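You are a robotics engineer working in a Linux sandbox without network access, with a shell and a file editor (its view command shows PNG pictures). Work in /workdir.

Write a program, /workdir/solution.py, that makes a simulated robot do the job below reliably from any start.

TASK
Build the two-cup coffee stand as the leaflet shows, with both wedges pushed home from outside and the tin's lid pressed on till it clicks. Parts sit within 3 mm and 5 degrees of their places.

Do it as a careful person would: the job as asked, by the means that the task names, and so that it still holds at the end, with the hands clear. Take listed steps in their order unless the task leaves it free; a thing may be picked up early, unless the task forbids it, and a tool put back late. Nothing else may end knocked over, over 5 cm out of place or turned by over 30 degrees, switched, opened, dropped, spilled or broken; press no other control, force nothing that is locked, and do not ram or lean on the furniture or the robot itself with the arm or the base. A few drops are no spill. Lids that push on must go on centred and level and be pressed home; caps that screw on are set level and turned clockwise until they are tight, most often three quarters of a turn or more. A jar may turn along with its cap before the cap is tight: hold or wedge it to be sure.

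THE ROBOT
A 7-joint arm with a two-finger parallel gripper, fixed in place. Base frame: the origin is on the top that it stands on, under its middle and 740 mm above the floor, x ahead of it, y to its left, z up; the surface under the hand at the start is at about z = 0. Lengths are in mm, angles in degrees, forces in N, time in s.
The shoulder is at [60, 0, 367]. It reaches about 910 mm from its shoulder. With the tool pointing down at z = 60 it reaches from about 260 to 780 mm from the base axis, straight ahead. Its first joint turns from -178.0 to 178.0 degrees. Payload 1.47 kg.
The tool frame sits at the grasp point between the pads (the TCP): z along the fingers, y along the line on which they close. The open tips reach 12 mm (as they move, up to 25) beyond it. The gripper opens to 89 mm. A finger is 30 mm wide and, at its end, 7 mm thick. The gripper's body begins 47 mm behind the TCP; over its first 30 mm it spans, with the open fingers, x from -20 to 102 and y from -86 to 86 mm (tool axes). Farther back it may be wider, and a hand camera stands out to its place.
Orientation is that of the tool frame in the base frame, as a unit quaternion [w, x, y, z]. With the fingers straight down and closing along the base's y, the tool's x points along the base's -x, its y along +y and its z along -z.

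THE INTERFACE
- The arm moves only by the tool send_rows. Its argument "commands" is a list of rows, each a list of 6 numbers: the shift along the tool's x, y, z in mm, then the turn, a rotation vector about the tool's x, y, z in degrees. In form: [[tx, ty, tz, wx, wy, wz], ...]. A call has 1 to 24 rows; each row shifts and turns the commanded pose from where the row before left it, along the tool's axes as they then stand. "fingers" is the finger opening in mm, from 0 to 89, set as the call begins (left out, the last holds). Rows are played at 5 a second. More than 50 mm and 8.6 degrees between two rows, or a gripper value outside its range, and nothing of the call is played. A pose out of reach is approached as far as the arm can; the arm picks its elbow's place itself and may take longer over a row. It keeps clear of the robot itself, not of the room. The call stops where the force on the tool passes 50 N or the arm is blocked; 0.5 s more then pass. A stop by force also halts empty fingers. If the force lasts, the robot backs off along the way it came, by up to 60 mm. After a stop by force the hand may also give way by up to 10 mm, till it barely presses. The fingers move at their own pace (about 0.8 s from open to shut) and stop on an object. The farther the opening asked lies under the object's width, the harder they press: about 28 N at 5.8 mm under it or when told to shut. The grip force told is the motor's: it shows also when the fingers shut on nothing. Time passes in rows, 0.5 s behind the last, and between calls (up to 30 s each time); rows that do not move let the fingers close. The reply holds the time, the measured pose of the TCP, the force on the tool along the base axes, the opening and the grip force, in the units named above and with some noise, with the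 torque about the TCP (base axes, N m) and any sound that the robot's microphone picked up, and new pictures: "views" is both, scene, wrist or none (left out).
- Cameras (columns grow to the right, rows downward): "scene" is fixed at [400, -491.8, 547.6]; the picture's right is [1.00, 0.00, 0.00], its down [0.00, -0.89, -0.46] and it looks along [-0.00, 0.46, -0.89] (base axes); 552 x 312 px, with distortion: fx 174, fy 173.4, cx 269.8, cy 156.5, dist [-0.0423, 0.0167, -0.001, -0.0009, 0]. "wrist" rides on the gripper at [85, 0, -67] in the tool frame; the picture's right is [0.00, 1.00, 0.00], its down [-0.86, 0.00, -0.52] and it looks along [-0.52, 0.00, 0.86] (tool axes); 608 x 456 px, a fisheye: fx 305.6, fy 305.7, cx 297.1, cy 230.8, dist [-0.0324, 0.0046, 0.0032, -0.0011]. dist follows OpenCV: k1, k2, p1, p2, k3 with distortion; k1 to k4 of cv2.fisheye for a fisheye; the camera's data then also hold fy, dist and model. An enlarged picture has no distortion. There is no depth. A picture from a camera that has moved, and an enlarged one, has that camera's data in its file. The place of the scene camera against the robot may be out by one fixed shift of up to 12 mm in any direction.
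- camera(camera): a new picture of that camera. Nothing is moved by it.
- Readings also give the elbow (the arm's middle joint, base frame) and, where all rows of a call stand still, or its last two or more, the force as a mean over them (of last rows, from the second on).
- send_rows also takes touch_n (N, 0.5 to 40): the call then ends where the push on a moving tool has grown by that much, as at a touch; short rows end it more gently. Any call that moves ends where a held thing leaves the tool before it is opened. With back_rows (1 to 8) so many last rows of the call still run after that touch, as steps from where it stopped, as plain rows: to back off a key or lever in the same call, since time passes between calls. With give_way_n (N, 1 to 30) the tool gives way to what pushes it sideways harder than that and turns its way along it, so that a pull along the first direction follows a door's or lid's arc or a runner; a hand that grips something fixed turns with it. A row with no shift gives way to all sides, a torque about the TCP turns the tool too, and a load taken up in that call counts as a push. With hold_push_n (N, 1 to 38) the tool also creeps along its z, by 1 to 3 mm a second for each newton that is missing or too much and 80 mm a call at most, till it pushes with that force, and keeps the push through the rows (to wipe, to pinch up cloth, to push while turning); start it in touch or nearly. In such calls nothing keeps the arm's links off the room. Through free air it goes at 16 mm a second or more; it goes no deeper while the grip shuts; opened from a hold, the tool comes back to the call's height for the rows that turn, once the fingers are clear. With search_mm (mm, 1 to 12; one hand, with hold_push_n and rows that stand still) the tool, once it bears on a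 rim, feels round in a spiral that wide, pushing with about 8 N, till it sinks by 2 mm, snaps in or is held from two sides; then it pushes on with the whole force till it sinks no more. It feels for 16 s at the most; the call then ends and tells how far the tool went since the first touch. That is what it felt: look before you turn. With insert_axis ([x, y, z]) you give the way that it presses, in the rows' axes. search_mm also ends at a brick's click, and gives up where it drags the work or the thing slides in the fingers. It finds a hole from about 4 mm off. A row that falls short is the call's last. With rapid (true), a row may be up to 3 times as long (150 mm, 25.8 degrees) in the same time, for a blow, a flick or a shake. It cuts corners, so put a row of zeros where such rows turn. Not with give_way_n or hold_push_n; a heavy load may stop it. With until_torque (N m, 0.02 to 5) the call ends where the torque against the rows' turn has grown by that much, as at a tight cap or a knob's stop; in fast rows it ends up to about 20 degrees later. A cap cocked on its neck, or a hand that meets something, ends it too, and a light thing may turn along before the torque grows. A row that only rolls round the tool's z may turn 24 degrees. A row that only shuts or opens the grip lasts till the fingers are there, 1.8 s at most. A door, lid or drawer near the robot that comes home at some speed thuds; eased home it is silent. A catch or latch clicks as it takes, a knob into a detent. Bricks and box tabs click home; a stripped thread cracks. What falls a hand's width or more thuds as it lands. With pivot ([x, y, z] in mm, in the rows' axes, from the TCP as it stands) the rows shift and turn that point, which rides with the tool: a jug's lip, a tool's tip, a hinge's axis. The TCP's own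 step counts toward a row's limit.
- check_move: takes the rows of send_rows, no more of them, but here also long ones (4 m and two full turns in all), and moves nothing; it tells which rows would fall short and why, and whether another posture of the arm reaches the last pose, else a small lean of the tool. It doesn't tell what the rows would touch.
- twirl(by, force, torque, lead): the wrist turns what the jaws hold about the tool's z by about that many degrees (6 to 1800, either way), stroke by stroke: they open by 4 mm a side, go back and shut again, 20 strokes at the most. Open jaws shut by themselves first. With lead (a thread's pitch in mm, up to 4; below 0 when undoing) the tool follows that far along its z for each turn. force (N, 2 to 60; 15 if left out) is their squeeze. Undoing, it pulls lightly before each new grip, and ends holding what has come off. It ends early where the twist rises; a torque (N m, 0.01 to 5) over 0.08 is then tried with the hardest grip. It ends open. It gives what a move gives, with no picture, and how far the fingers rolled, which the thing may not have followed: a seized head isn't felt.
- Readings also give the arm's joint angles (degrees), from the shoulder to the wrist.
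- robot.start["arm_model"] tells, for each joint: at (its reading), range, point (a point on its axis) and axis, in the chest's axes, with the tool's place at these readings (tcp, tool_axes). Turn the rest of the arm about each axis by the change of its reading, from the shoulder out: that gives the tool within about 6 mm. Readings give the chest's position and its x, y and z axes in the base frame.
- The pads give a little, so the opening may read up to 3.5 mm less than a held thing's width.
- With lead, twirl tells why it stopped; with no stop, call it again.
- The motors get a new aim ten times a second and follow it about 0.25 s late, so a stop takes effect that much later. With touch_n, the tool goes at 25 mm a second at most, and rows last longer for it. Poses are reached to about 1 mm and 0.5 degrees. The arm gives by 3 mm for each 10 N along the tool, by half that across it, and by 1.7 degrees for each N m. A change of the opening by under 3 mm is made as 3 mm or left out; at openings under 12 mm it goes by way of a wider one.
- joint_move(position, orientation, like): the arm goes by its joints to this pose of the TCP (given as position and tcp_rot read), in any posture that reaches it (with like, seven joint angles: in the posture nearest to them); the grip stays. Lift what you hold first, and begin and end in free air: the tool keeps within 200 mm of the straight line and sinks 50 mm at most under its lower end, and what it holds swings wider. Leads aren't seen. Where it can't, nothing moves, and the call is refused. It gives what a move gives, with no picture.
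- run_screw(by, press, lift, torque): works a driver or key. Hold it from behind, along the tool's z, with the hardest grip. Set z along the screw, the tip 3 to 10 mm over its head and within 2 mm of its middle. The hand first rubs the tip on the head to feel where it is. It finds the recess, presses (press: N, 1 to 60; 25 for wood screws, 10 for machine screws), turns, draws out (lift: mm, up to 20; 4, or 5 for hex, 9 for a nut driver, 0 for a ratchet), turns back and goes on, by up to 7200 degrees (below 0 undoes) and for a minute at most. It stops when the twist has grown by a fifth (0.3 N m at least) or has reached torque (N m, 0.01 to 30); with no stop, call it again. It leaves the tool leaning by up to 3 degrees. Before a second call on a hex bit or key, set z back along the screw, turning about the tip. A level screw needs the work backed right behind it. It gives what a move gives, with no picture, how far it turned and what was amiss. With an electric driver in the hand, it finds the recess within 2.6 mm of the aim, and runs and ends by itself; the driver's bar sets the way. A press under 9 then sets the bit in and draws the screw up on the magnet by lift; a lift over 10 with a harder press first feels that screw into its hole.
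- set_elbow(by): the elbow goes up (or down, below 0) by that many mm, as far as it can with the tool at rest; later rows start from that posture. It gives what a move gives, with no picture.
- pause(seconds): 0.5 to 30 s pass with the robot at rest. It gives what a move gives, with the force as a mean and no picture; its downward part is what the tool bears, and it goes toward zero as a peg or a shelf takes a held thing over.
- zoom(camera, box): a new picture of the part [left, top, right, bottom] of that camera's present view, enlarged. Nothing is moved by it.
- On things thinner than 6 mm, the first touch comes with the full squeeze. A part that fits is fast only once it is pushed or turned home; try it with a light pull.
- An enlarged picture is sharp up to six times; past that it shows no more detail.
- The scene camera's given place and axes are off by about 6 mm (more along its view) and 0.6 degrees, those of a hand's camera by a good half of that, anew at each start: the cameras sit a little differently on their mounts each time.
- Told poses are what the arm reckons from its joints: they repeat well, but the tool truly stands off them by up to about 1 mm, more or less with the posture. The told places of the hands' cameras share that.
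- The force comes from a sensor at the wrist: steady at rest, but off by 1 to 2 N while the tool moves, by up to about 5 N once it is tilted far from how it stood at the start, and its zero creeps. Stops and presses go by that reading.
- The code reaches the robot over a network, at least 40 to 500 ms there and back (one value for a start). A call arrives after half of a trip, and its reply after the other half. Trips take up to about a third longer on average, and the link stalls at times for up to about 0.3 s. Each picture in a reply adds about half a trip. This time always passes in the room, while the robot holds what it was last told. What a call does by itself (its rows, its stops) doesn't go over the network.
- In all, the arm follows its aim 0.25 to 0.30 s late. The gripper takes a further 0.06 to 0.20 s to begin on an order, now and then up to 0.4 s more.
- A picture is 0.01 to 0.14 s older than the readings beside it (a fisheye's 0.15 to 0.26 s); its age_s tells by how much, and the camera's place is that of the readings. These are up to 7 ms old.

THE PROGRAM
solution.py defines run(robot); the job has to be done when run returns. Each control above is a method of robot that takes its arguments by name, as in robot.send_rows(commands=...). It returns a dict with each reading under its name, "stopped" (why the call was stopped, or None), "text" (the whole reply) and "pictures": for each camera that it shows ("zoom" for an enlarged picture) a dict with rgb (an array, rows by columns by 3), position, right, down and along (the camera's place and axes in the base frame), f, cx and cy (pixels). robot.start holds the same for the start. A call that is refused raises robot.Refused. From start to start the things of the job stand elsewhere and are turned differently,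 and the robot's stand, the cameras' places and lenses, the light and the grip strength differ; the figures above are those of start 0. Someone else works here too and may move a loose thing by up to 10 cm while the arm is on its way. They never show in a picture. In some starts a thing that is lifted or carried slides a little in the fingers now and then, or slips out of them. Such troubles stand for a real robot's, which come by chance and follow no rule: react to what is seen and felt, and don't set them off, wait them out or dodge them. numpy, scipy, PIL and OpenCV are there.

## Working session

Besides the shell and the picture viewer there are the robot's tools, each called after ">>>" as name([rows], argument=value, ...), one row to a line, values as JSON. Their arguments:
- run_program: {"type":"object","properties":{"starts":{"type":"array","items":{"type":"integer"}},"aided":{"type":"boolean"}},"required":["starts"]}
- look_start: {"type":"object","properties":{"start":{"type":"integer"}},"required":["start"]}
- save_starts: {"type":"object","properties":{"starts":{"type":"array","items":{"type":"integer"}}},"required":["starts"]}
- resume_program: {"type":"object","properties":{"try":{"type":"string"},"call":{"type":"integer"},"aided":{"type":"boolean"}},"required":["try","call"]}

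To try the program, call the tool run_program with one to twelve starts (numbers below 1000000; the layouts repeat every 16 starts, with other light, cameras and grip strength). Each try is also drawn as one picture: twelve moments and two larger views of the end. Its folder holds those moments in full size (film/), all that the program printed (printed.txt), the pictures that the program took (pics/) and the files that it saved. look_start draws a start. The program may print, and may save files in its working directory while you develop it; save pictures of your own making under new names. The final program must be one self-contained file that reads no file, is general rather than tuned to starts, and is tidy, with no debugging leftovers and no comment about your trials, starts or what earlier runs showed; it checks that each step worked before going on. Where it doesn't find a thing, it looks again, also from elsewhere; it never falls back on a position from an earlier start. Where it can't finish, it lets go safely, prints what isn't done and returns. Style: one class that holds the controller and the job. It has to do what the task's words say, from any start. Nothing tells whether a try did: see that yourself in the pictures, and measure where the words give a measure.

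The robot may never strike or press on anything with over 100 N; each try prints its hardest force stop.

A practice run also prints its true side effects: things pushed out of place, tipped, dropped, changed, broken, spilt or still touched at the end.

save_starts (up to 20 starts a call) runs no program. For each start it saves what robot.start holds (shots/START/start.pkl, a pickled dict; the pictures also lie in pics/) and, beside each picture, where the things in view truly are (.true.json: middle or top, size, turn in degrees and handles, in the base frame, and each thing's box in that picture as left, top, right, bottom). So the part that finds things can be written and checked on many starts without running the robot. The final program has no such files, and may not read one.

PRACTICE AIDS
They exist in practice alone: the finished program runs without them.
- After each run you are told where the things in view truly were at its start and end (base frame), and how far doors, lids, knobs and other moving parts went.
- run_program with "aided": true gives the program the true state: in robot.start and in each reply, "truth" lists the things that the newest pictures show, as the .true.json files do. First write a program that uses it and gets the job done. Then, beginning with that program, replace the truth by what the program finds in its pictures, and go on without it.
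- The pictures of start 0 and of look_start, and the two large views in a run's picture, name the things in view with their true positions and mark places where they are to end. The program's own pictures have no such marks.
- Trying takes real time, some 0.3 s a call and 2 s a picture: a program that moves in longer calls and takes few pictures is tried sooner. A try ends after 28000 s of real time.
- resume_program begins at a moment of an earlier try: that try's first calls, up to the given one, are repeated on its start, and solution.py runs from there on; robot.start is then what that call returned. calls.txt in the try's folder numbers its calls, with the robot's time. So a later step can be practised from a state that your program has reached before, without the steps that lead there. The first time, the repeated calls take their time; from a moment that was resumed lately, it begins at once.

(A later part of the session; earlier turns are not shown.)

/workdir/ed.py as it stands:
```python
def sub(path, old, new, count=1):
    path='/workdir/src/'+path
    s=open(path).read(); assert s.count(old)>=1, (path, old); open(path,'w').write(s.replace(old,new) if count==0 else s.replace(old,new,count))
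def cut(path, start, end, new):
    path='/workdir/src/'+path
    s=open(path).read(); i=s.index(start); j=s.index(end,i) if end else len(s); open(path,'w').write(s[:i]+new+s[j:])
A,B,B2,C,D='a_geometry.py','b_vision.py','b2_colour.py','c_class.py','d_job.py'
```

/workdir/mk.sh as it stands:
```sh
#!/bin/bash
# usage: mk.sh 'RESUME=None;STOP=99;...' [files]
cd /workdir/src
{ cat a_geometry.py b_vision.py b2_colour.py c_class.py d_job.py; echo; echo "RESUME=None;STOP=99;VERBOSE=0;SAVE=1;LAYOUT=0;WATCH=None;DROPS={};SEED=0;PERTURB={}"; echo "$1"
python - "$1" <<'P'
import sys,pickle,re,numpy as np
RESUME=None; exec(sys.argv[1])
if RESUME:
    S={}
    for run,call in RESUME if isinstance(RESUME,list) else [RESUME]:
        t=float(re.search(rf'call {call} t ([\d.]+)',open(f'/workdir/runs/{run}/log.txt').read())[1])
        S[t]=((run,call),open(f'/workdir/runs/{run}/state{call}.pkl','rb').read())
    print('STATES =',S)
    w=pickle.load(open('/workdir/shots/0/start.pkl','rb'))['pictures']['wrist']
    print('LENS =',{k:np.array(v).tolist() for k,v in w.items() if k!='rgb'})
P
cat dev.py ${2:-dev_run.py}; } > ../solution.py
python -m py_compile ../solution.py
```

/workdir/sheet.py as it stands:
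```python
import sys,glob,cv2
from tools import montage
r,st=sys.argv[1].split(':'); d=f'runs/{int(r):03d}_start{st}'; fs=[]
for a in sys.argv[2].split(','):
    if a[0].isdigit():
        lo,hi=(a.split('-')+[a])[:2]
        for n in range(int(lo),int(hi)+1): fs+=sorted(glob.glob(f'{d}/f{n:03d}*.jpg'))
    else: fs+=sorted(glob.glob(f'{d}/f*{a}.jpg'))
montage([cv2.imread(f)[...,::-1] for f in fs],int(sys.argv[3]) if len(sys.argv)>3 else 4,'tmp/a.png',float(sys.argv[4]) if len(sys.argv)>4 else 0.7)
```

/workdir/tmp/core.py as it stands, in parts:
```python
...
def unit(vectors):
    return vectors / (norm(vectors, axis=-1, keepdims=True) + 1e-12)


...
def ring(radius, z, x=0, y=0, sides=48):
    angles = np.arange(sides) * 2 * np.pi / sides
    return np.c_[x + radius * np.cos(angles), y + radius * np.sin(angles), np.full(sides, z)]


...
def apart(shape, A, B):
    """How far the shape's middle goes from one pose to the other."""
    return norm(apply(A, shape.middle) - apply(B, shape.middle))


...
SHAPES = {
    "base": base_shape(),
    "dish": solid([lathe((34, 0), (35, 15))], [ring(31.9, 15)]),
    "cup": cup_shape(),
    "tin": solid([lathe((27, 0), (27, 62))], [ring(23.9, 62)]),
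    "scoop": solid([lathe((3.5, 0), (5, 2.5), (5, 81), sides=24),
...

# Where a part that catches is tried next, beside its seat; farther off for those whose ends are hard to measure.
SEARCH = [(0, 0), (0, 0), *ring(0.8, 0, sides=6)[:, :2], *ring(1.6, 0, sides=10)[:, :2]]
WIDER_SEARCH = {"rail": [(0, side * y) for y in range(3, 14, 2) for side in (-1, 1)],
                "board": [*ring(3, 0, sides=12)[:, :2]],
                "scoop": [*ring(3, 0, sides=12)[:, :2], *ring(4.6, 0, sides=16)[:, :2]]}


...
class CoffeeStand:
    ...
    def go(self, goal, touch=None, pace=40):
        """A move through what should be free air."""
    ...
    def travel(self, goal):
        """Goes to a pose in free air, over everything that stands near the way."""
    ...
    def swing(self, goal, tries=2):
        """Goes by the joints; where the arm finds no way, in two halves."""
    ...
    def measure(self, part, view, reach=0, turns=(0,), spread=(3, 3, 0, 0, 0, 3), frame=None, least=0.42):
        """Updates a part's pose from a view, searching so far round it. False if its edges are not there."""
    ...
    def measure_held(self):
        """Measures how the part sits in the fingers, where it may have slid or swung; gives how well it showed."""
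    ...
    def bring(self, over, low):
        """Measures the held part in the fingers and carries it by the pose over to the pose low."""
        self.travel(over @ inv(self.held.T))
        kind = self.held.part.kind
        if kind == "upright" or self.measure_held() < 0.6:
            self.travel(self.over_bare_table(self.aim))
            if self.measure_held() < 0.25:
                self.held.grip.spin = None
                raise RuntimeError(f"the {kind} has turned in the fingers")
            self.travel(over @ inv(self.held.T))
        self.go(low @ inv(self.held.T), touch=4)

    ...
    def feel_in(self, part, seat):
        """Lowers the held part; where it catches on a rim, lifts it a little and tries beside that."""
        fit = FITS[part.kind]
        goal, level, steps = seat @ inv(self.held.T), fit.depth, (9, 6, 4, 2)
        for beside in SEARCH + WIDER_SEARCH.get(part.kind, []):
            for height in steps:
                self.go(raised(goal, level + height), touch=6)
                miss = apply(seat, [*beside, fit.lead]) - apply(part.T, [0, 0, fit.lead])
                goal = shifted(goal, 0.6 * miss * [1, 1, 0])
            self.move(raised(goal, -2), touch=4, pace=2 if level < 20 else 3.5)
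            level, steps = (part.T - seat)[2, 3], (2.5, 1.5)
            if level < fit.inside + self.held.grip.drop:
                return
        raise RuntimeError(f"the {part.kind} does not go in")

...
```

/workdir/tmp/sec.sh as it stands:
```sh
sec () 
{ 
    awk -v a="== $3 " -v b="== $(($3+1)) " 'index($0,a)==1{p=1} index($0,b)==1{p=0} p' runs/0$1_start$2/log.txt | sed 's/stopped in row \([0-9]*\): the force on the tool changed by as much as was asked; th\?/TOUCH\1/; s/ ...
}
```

```bash
cd /workdir; source tmp/sec.sh; sec 75 88 8 20 150; sec 75 88 9 200 150 | awk '/TOUCH/{n++; if (n>3) next} !/TOUCH/{n=0} {print}' | head -80
```

```text
== 8 upright: call 709 t 1184.0 cpu 228
 grip upright #0 lean 0 yaw -180 spin 0 room 24.5
 v119 upright ok 0.80 at [441.2 129.7 22.5 0.3 -0. -0. ] d [-0.4 0.2 0. -0. 0. 0. ] TRUE[-1.2 0.3 -0. ] y0 t0/0
 v120 upright ok 0.85 at [440.6 130.5 22.5 0.2 -0. -0. ] d [-0.5 0.8 0. -0. -0. -0.1] TRUE[-0.6 -0.5 -0. ] y0 t0/0
 v121 held upright 0.29 0.65 at [ 217.7 -320.2 81.3 0.2 0.9 -0.2] d [-3.4 7.9 -0.1 -0. 0. 0.7] TRUE[1.8 0.9 2.2] y0 t2/1
 v122 base ok 0.93 at [ 315.1 -251.9 27.8 0.3 -0. 0. ] d [ 0.4 -0.2 -0. -0. 0. -0.1]
 before press [ 0.1 0.54 -1.83 0.03 -0.12 0.2 ]
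 after press [ 0.2 -0.16 -3.31 0.03 -0.23 0.32]
 v123 upright ok 0.78 at [ 335. -316.4 27.3 0.3 1. -0. ] d [-2.4 0.4 -0.5 -0. 1. -0.1] TRUE[ 0.4 1.3 -0.8] y1 t0/1
 SEATED upright [-2.4 0.4 -0.5 -0. 1. -0.1] nominal [-2.43 0.42 -0.51] []
== 9 upright: call 745 t 1242.7 cpu 230
 grip upright #0 lean 0 yaw -180 spin 0 room 25.0
 v124 upright ok 0.78 at [441.4 195.3 22.5 0.1 -0. -0. ] d [ 0.1 0.8 -0. -0. 0. -0.1] TRUE[-1.4 -0.3 0. ] y0 t0/0
 v125 upright ok 0.87 at [440.5 195.8 22.5 0.2 -0. -0. ] d [-0.9 0.5 0. -0. -0. 0.1] TRUE[-0.5 -0.8 -0. ] y0 t0/0
 v126 held upright 0.31 0.73 at [ 218.9 -238.6 84. 0.6 1.3 0.2] d [-1.8 4.9 0.1 0.2 -0. 1.1] TRUE[2. 1.9 0.5] y-1 t2/1
 v127 base ok 0.97 at [ 316.2 -251.9 27.8 0.3 -0. 0. ] d [ 1.1 0. 0. -0. 0. -0. ]
TROUBLE 772 1285.3 a move ended early: out of reach
 v128 base ok 0.89 at [ 314.1 -254.4 27.8 0.1 -0. 0. ] d [-2.1 -2.5 -0. -0. 0. -0.2]
 v129 held upright 0.38 0.75 at [ 215.9 -238.8 79. 0.3 2.1 0. ] d [ 0.7 10.3 -0.1 -0.1 0.1 1.9] TRUE[1.6 0.9 0.6] y0 t2/2
 v130 base ok 0.94 at [ 316.4 -252.7 27.8 0.3 -0. 0. ] d [ 0.2 -0.8 0. -0. -0. -0. ]
 #794 t1319.2 {'touch_n': 4} p[329.7, -118.5, 257.6] F[0.3, 1.6, -0.5] w17.8/28.4 TOUCH3 
 #797 t1322.9 {'touch_n': 4} p[330.0, -118.5, 257.3] F[0.7, 1.5, -0.4] w17.8/28.0 TOUCH4 
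 #800 t1326.7 {'touch_n': 4} p[329.8, -118.4, 257.3] F[0.9, 1.2, -0.6] w17.8/27.7 TOUCH4 
TROUBLE 845 1381.3 the upright does not go in
 v131 base ok 0.89 at [ 314.1 -254.4 27.8 0.1 -0. 0. ] d [-2.3 -1.7 -0. -0. 0. -0.2]
 v132 held upright 0.19 0.45 at [ 194.2 -239.8 76.5 0.4 6.2 -0.1] d [ 2.1 12.6 0.1 0. -0. 6. ] TRUE[ 0.7 2.5 -0.5] y0 t6/6
 v133 base ok 0.96 at [ 316.1 -252.7 27.8 0.3 -0. 0. ] d [-0.3 -0.1 0. -0. 0. -0. ]
 #867 t1415.7 {'touch_n': 4} p[323.4, -118.5, 269.3] F[1.2, 1.1, -0.5] w17.8/27.9 TOUCH3 
 #870 t1419.5 {'touch_n': 4} p[323.7, -118.7, 269.6] F[0.7, 1.2, -0.3] w17.8/27.7 TOUCH4 
 #873 t1423.2 {'touch_n': 4} p[324.4, -118.8, 269.4] F[1.0, 0.9, -0.7] w17.8/28.4 TOUCH4 
TROUBLE 918 1479.2 the upright does not go in
 v134 base ok 0.94 at [ 313.6 -254.1 27.8 0.4 -0. 0. ] d [-2.5 -1.4 -0. -0. 0. 0.1]
 #929 t1499.8 {} p[179.9, -239.8, 312.2] F[1.3, 1.7, -0.7] w0.0/22.6 stopped in row 6: the held thing left the tool; the commanded pose is now t 
TROUBLE 929 1499.8 the upright slipped out of the fingers
 v135 base ok 0.84 at [ 315. -253. 27.8 0.4 -0. 0. ] d [-1.1 -0.2 -0. -0. 0. 0.1]
FIND AGAIN upright [440.46 195.8 22.5 0.21 -0. -0. ] near [ 184.45 -239.6 282.55]
 make_out v[137, 138] upright at [ 214. -159. 9.] 1002 -> 0.68 [ 199.3 -176.8 52.2 -97.4 65. -75.9] TRUE[-0.6 2.9 0.1] y74 t84/84 cpu 55
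 make_out v[139, 140] upright at [ 300. -182. 37.] 1002 -> 0.68 [ 199.1 -176.6 52.5 -97.7 65.1 -76.3] TRUE[-0.5 2.7 0.2] y75 t84/84 cpu 53
 make_out v[141, 142] upright at [-129. -336. 9.] 1002 -> 0.30 [-210. -181.6 83.4 -7. -0.5 41.5] TRUE[504.1 37. -91.4] y-16 t84/41 cpu 47
 make_out v[144, 145] upright at [ 200. -175. 9.] 1002 -> 0.64 [ 199.4 -176.6 51.4 -96.6 64.8 -75.1] TRUE[-0.6 2.5 0.4] y74 t84/84 cpu 48
 make_out v[146, 147] upright at [ 279. -202. 37.] 1002 -> 0.67 [ 199.3 -176.6 51.4 -97.3 65. -75.9] TRUE[-0.6 2.7 1. ] y74 t84/84 cpu 52
 make_out v[148, 149] upright at [271. 65. 23.] 1002 -> 0.28 [ 310.3 21.5 99.5 21.5 -83. -121.1] TRUE[ -39.7 -319.6 -31.6] y-44 t84/94 cpu 53
 make_out v[150, 151] upright at [-112. -735. 9.] 1002 -> 0.27 [-116. -740.8 203. -89.8 0.1 -177.7] TRUE[449.3 425.6 10.4] y91 t0/178 cpu 58
 make_out v[152, 153] upright at [ 184. -240. 9.] 1002 -> 0.73 [ 199. -175.6 50.4 -97.2 64.6 -75.5] TRUE[-0.2 1.9 1.6] y74 t84/84 cpu 53
FOUND [ 198.99 -175.62 50.4 -97.16 64.64 -75.49]
 grip upright #0 lean 0 yaw 157 spin None room 22.0
 v154 upright ok 0.81 at [ 198.6 -176.2 50.4 -96.6 64.6 -75.5] d [ 0.3 -0.6 -0.2 -0.5 -0.2 0.1] TRUE[-0. 1.7 1.6] y74 t84/84
 v155 upright ok 0.72 at [ 198.2 -175.7 50.4 -96.6 64.6 -75.5] d [-0.2 0.3 -0.5 -0.1 -0. 0. ] TRUE[0.3 1.1 1.6] y74 t84/84
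 spot [ 126.68 -307.49 30.11 -168.28 65.44 -86.12] 1.9
 v156 held upright 0.65 0.80 at [ 165.2 -310.2 112.8 -172.3 65.4 -89.7] d [ 0.1 -0.9 -0.1 0. 0.1 1.8] TRUE[-1.3 -0.1 -1. ] y89 t89/90
 #1021 t1872.7 {'touch_n': 3} p[161.9, -490.9, 51.7] F[0.7, 1.1, -2.2] w17.8/27.6 TOUCH7 
FIND AGAIN upright [ 126.82 -308.1 30.11 -168.28 65.44 -86.12] near [ 140.14 -400.61 32.74]
 make_out v[158, 159] upright at [ 159. -399. 9.] 1002 -> 0.81 [ 145.2 -310.2 8. -176.1 -0.3 -89.7] TRUE[0.5 2.4 0.5] y47 t90/90 cpu 25
FOUND [ 145.21 -310.16 8.01 -176.12 -0.33 -89.67]
 grip upright #52 lean 0 yaw -86 spin None room 25.0
 v160 upright ok 0.75 at [ 146.2 -309.4 8. -175.9 -0.3 -89.7] d [-1. -0. -0.6 0. -0.2 0. ] TRUE[-0.9 1.7 0.5] y47 t90/90
 v161 upright ok 0.80 at [ 147. -309.2 8. -175.9 -0.3 -89.7] d [-0.9 -0. -0.2 -0. 0. -0. ] TRUE[-1.7 1.5 0.5] y47 t90/90
 spot [ 160.87 -315.91 9.19 154.08 -0.33 -89.67] 1.9
 v162 held upright 0.84 0.84 at [ 160.6 -316. 94.1 154.6 -0.3 -89.5] d [ 0. -0.1 -0.1 -0. -0.2 0.1] TRUE[-0.5 1.5 0.1] y106 t90/90
 #1058 t1961.9 {'touch_n': 3} p[118.1, -391.0, 25.4] F[0.7, 1.8, -0.1] w45.8/27.4 TOUCH7 
FIND AGAIN upright [ 160.84 -316.59 9.19 154.08 -0.33 -89.67] near [ 119.97 -400.68 9.72]
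 make_out v[164, 165] upright at [ 124. -399. 9.] 1002 -> 0.83 [ 159.4 -317.9 7.3 153.8 -0.2 -89.6] TRUE[0.8 2.8 1. ] y51 t90/90 cpu 23
FOUND [ 159.44 -317.91 7.34 153.8 -0.21 -89.58]
 grip upright #35 lean -46 yaw -116 spin 0 room 25.0
 v166 upright ok 0.78 at [ 160. -316.3 7.3 153.9 -0.2 -89.6] d [ 0.2 -0. -1.7 0. -0.1 0. ] TRUE[0.1 1.2 1. ] y51 t90/90
 v167 upright ok 0.78 at [ 160. -315.8 7.3 153.9 -0.2 -89.6] d [ 0.3 -0. -0.4 0. -0. 0. ] TRUE[0.2 0.7 1. ] y51 t90/90
 v168 held upright 0.40 0.77 at [ 337.2 -118.2 85.5 0.4 0.2 -0.2] d [ 2.2 2.3 0. -0. 0. -0.1] TRUE[ 0.5 -0.2 1. ] y0 t0/0
 v169 base ok 0.64 at [ 314. -253.5 27.8 0.3 -0. 0. ] d [-2.1 -0.8 0. -0. -0. 0. ]
 #1105 t2065.1 {'touch_n': 4} p[326.2, -139.8, 234.9] F[-0.4, 1.4, -0.6] w28.0/27.7 TOUCH4 
 #1108 t2068.7 {'touch_n': 4} p[326.8, -139.1, 234.7] F[0.0, 1.5, -0.6] w28.0/27.8 TOUCH3 
 #1111 t2072.3 {'touch_n': 4} p[326.8, -138.8, 234.8] F[0.0, 1.7, -0.9] w28.0/27.4 TOUCH3 
TROUBLE 1156 2126.5 the upright does not go in
 v170 base ok 0.95 at [ 314.4 -253.4 27.8 0.1 -0. -0. ] d [ 0.4 0.1 -0. -0. 0. -0.2]
 v171 held upright 0.74 0.76 at [ 161.7 -477.5 89.8 0.5 0.4 -0.3] d [ 0.7 -1.5 -0.1 -0. 0. -0.3] TRUE[0.7 1.1 0.7] y-1 t1/0
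 v172 base ok 0.68 at [ 314.2 -253.5 27.8 0.3 -0. 0. ] d [ 0.1 -0. 0. -0. 0. -0. ]
 #1178 t2166.8 {'touch_n': 4} p[327.0, -137.4, 234.5] F[-0.1, 1.1, -0.4] w28.0/27.6 TOUCH4 
 #1181 t2171.1 {'touch_n': 4} p[326.4, -137.7, 234.5] F[0.2, 1.1, -0.5] w28.0/28.3 TOUCH3 
 #1184 t2174.8 {'touch_n': 4} p[327.1, -138.6, 234.5] F[-0.2, 1.0, -0.8] w28.0/28.2 TOUCH3 
GAVE UP upright the upright does not go in
 #1234 t2243.4 {'touch_n': 3} p[84.4, -492.4, 30.8] F[0.4, 0.9, -0.5] w28.0/27.5 TOUCH4 
Traceback (most recent call last):
 File "solution.py", line 2116, in run
 try: d.build()
 ~~~~~~~^^
 File "solution.py", line 2096, in build
 try: self.install(kind, place)
 ~~~~~~~~~~~~^^^^^^^^^^^^^
 File "solution.py", line 1876, in install
 self.persist(part, self.advance)
 ~~~~~~~~~~~~^^^^^^^^^^^^^^^^^^^^
```

```bash
cd /workdir; python sheet.py 075:88 126-127,129-130,132,168-169,171-172 3 0.8; grep -n "^77[0-3]\b\|^ *77[0-3]" runs/075_start88/calls.txt | cut -c1-250
```

```text
770:770 1285.3 s send_rows
771:771 1288.2 s send_rows
772:772 1290.2 s send_rows
773:773 1291.6 s joint_move
```

View /workdir/tmp/a.png

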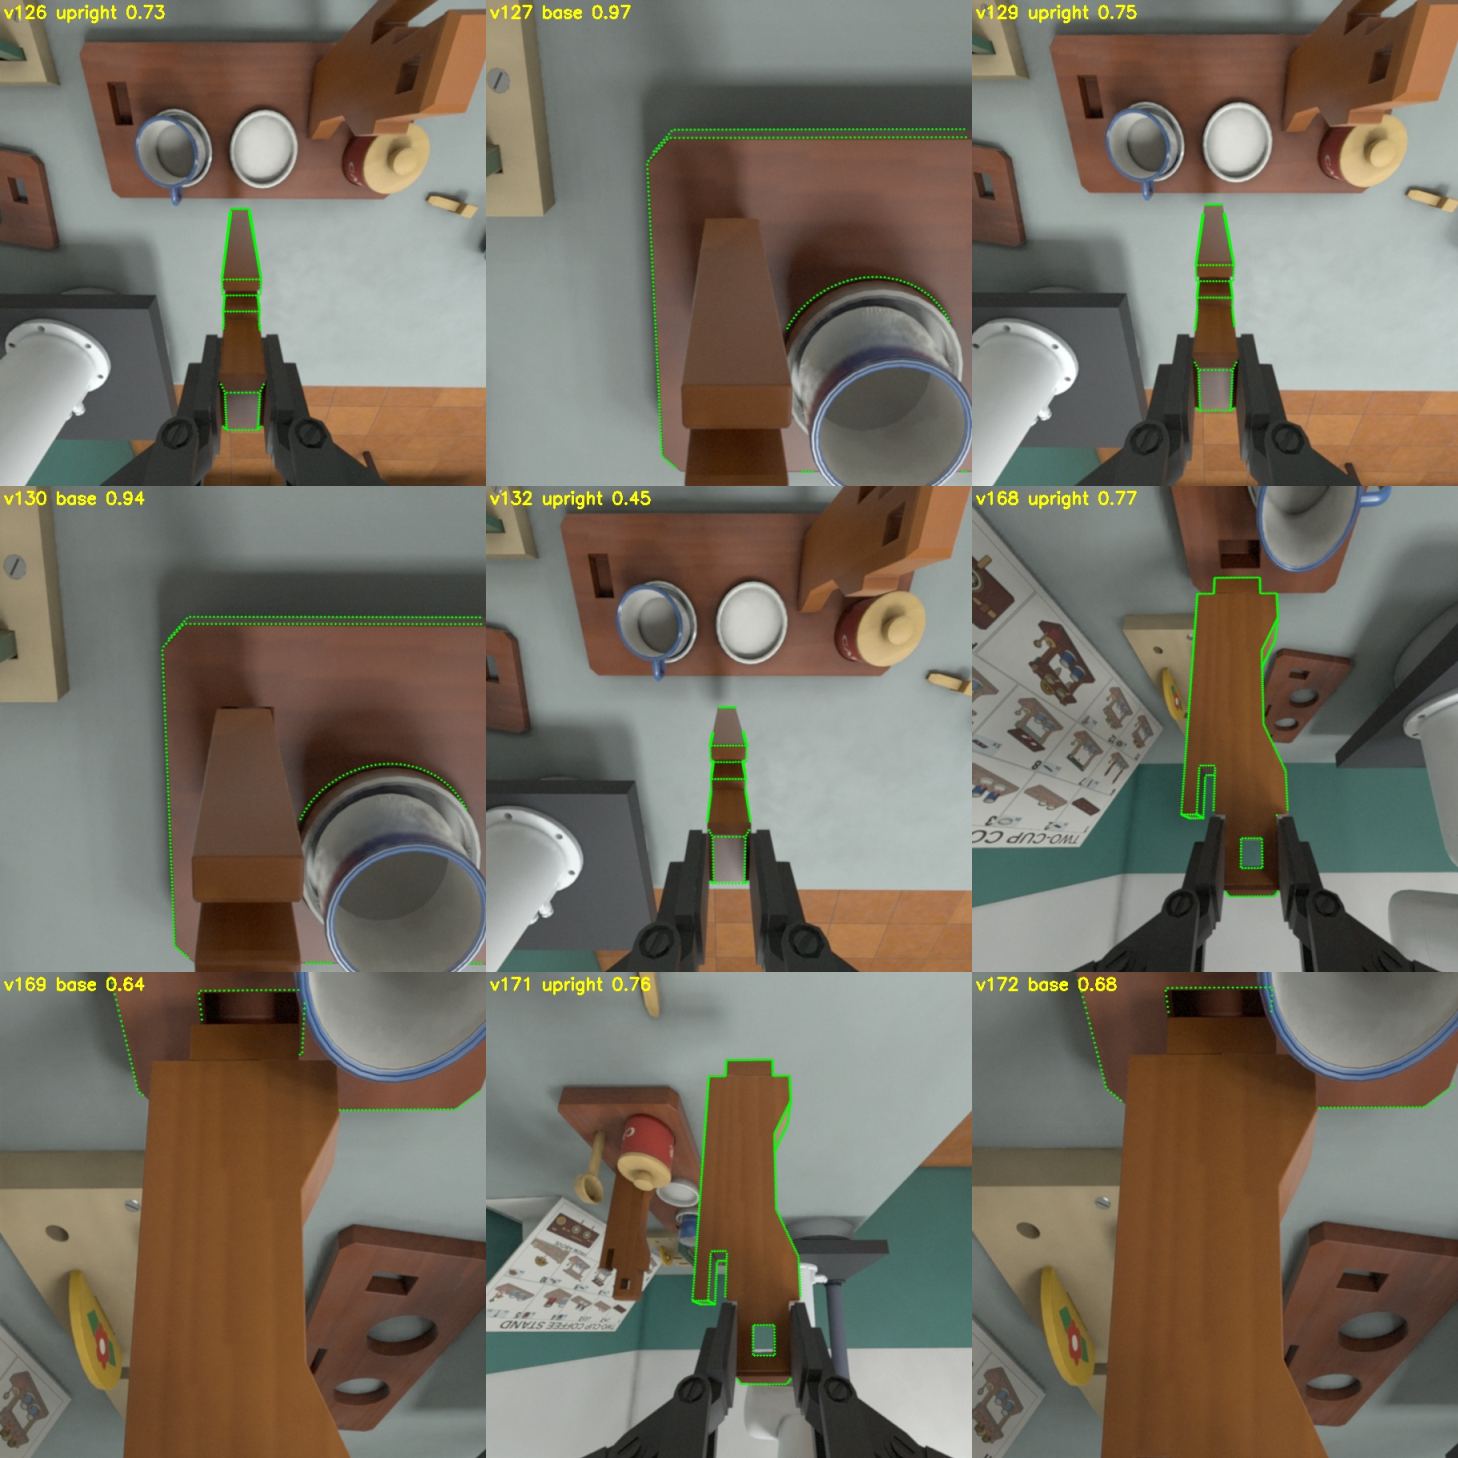

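```bash
cd /workdir; cat > tmp/e4.py <<'EOF'
import sys; sys.path.insert(0,'/workdir')
from ed import *
sub(A,'''# Where a part that catches is tried next, beside its seat; farther off for those whose ends are hard to measure.
SEARCH = [(0, 0), (0, 0), *ring(0.8, 0, sides=6)[:, :2], *ring(1.6, 0, sides=10)[:, :2]]
WIDER_SEARCH = {"rail": [(0, side * y) for y in range(3, 14, 2) for side in (-1, 1)],
                "board": [*ring(3, 0, sides=12)[:, :2]],
                "scoop": [*ring(3, 0, sides=12)[:, :2], *ring(4.6, 0, sides=16)[:, :2]]}
''','''
def search_pattern(kind, closing):
    """Where beside its seat a part that catches is tried, in turn, when the fingers close along this direction.

    Across that direction the camera tells least, and the part can swing. The rail's ends are not in sight at all.
    """
    across = unit(np.cross(closing, [0, 0, 1]))[:2]
    farther = range(3, 14, 2) if kind == "rail" else np.arange(2.4, 6.5, 0.8)
    return [(0, 0), (0, 0), *ring(0.8, 0, sides=6)[:, :2], *ring(1.6, 0, sides=10)[:, :2],
            *(side * way * across for way in farther for side in (-1, 1))]
''')
sub(D,'for beside in SEARCH + WIDER_SEARCH.get(part.kind, []):','for beside in search_pattern(part.kind, inv(self.held.T)[:3, 1]):')
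EOF
python tmp/e4.py; awk '/^== 9 /{exit} /REFUSED/{n++} END{print n}' runs/075_start88/log.txt; ./mk.sh 'SAVE=1;VERBOSE=1;STOP=10;RESUME=("075_start88",745)'; grep -n "TROUBLE 772" runs/075_start88/log.txt | cut -c1-600; sed -n 28,48p src/dev_run.py | cut -c1-200
```

```text
2
278:TROUBLE 772 1285.3 a move ended early: out of reach | t: 1285.3 position: [333.6, -117.3, 253.4] tcp_rot: [0.001, 1.0, 0.003, 0.012] force: [1.3, 2.1, 17.2] moment: [-0.19, 0.16, 0.0] gripper_width: 17.8 finger_force: 27.7 joint angles: [-22.9, -30.3, -0.6, 158.0, 0.2, 51.0, -24.0] elbow: [-35.0, 39.9, 646.0] joints allow a turn about the tool's z of: 
        if isinstance(DROPS, list):
            rng = np.random.default_rng(int(abs(self.camera_error[0]) * 1e5) + SEED)
            DROPS = {str(rng.choice(k.split("|"))): (rng.uniform(0.1, 0.6) * (rng.random() < 0.6), rng.uniform(5, 40)) for k in DROPS}; print("DROPS", DROPS)
        todo = [(k, p) for k, p in STEPS[:2]] + [("clear", None)] + STEPS[2:] + [("review", None)]
        while self.next < min(len(todo), STOP):
            kind, place = todo[self.next]
            self.fingers(self.width)
            self.checkpoint(f"{self.next} {kind}")
            if kind == "clear": self.clear_wedges()
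            elif kind == "review": self.review("scoop", "lid", "crest", "sock")
            else:
                if kind in ("tin", "board"): self.review("cup")
                try: self.install(kind, place)
                except RuntimeError as e:
                    print("GAVE UP", kind, e); builtins.print("gave up", kind, str(e)[:60])
                    if kind not in ("scoop", "crest", "sock", "lid", "rail", "cup", "wedge", "collar"): self.withdraw(); raise
                    self.withdraw()
                    for t in self.things:
                        if t.place is place: t.kind_failed = True
            self.next += 1
        self.withdraw()
```

```bash
cd /workdir; cat > tmp/e5.py <<'EOF'
import sys; sys.path.insert(0,'/workdir')
from ed import *
sub(D,'''        """Measures the held part in the fingers and carries it by the pose over to the pose low."""
''','''        """Measures the held part in the fingers and carries it by the pose over to the pose low.

        What shows poorly against the stand is measured over the bare table, and then only checked for a clear slide.
        """
''')
sub(D,'''            self.travel(over @ inv(self.held.T))
        self.go(low @ inv(self.held.T), touch=4)
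''','''            measured = self.held.T
            self.travel(over @ inv(measured))
            if self.measure_held() < 0.5 or apart(SHAPES[kind], self.held.T, measured) < 4:
                self.held.T = measured
        self.go(low @ inv(self.held.T), touch=4)
''')
EOF
python tmp/e5.py; ./mk.sh 'SAVE=1;STOP=10;RESUME=("075_start88",745)'
```

```text
(no output)
```

>>> resume_program(try="075_start88", call=742, aided=true)

```text
start 88: the program ran to its end; ended at 1301 s after 37 calls; force stops 0; side effects: none; picture: runs/076_start88/film.png
truly, at the start (base frame, mm): drip dish middle [291.0, -500.0, 8.0], turned -86.0 degrees; enamel cup middle [141.0, -500.0, 29.0], turned -102.0 degrees; stand upright middle [440.0, 195.0, 116.0], turned -90.0 degrees; locking wedge middle [189.0, -60.0, 12.0], turned -67.0 degrees; brass collar middle [203.0, -713.0, 11.0], turned -114.0 degrees; flannel coffee sock middle [433.0, -542.0, 72.0], turned -90.0 degrees; drip dish middle [317.0, -592.0, 8.0], turned -86.0 degrees; enamel cup middle [127.0, -603.0, 29.0], turned -98.0 degrees; stand upright middle [440.0, 130.0, 116.0], turned -90.0 degrees; locking wedge middle [192.0, -181.0, 12.0], turned 76.0 degrees; brass collar middle [323.0, -685.0, 11.0], turned -112.0 degrees; flannel coffee sock middle [433.0, -628.0, 72.0], turned -90.0 degrees; name rail middle [375.0, 95.0, 36.0], turned -90.0 degrees; stand top board middle [255.0, 139.0, 7.0], turned -100.0 degrees; painted crest middle [445.0, 55.0, 42.0], turned -90.0 degrees; wooden coffee scoop middle [448.0, -17.0, 62.0], turned -90.0 degrees
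truly, at the end (base frame, mm): drip dish middle [297.0, -171.0, 32.0], turned -58.0 degrees; enamel cup middle [285.0, -170.0, 57.0], turned -91.0 degrees; stand upright middle [337.0, -115.0, 120.0], turned -90.0 degrees; locking wedge middle [317.0, -562.0, 12.0], turned -6.0 degrees; brass collar middle [203.0, -713.0, 11.0], turned -114.0 degrees; flannel coffee sock middle [433.0, -542.0, 72.0], turned -90.0 degrees; drip dish middle [296.0, -261.0, 32.0], turned -80.0 degrees; enamel cup middle [196.0, -596.0, 38.0], turned -89.0 degrees; stand upright middle [337.0, -315.0, 120.0], turned -90.0 degrees; locking wedge middle [238.0, -500.0, 12.0], turned 76.0 degrees; brass collar middle [323.0, -685.0, 11.0], turned -112.0 degrees; flannel coffee sock middle [433.0, -628.0, 72.0], turned -90.0 degrees; name rail middle [375.0, 95.0, 36.0], turned -90.0 degrees; stand top board middle [255.0, 139.0, 7.0], turned -100.0 degrees; painted crest middle [445.0, 55.0, 42.0], turned -90.0 degrees; wooden coffee scoop middle [357.0, -376.0, 66.0], turned -90.0 degrees
```

```bash
cd /workdir; source tmp/sec.sh; sec 76 88 9 30 170; ./mk.sh 'SAVE=1'
```

```text
== 9 upright: call 746 t 1239.4 cpu 2
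 grip upright #0 lean 0 yaw -180 spin 0 room 25.0
 v124 upright ok 0.77 at [441.2 195.4 22.5 0.1 -0. -0. ] d [-0.1 0.9 -0. -0. 0. -0.1] TRUE[-1.2 -0.4 0. ] y0 t0/0
 v125 upright ok 0.86 at [440.3 195.6 22.5 0.3 -0. -0. ] d [-0.8 0.1 0. 0. -0. 0.1] TRUE[-0.3 -0.6 -0. ] y0 t0/0
 v126 held upright 0.58 0.58 at [ 219.7 -239.3 84.6 0.3 1.4 -0.1] d [-0.4 3.9 -0. -0. 0. 1.3] TRUE[ 2. 1.1 -0.1] y0 t1/1
 v127 held upright 0.30 0.69 at [ 331.4 -117.4 79.2 0.4 2. -0. ] d [ 1.9 9.6 -0.2 -0. 0.1 1.8] TRUE[-1.7 1.4 -1.6] y0 t2/2
 v128 base ok 0.94 at [ 316.4 -252.3 27.8 0.3 -0. 0. ] d [ 1.3 -0.4 0. -0. -0. -0. ]
 #774 t1286.1 {'touch_n': 4} p[327.0, -116.9, 236.7] F[0.7, 1.1, -0.3] w17.8/28.1 TOUCH12 
 before press [ 0.91 -0.12 -0.45 0.18 -0.04 -0.09]
 #775 t1288.0 {'touch_n': 10} p[327.3, -117.0, 236.7] F[0.5, 1.5, 0.1] w17.8/27.5 TOUCH6 
 after press [ 1.21 -0.24 -0.46 0.07 -0.04 -0.09]
 v129 upright ok 0.69 at [ 339.4 -117.1 27.8 -0.8 -0.2 -0.1] d [ 1.7 0. -0. -0.1 -0.2 -1.1] TRUE[-2. 1.9 -1.3] y1 t0/0
 SEATED upright [ 1.7 0. -0. -0.1 -0.2 -1.1] nominal [ 1.74 0.03 -0.04] []
== end: call 782 t 1300.8 cpu 5
```

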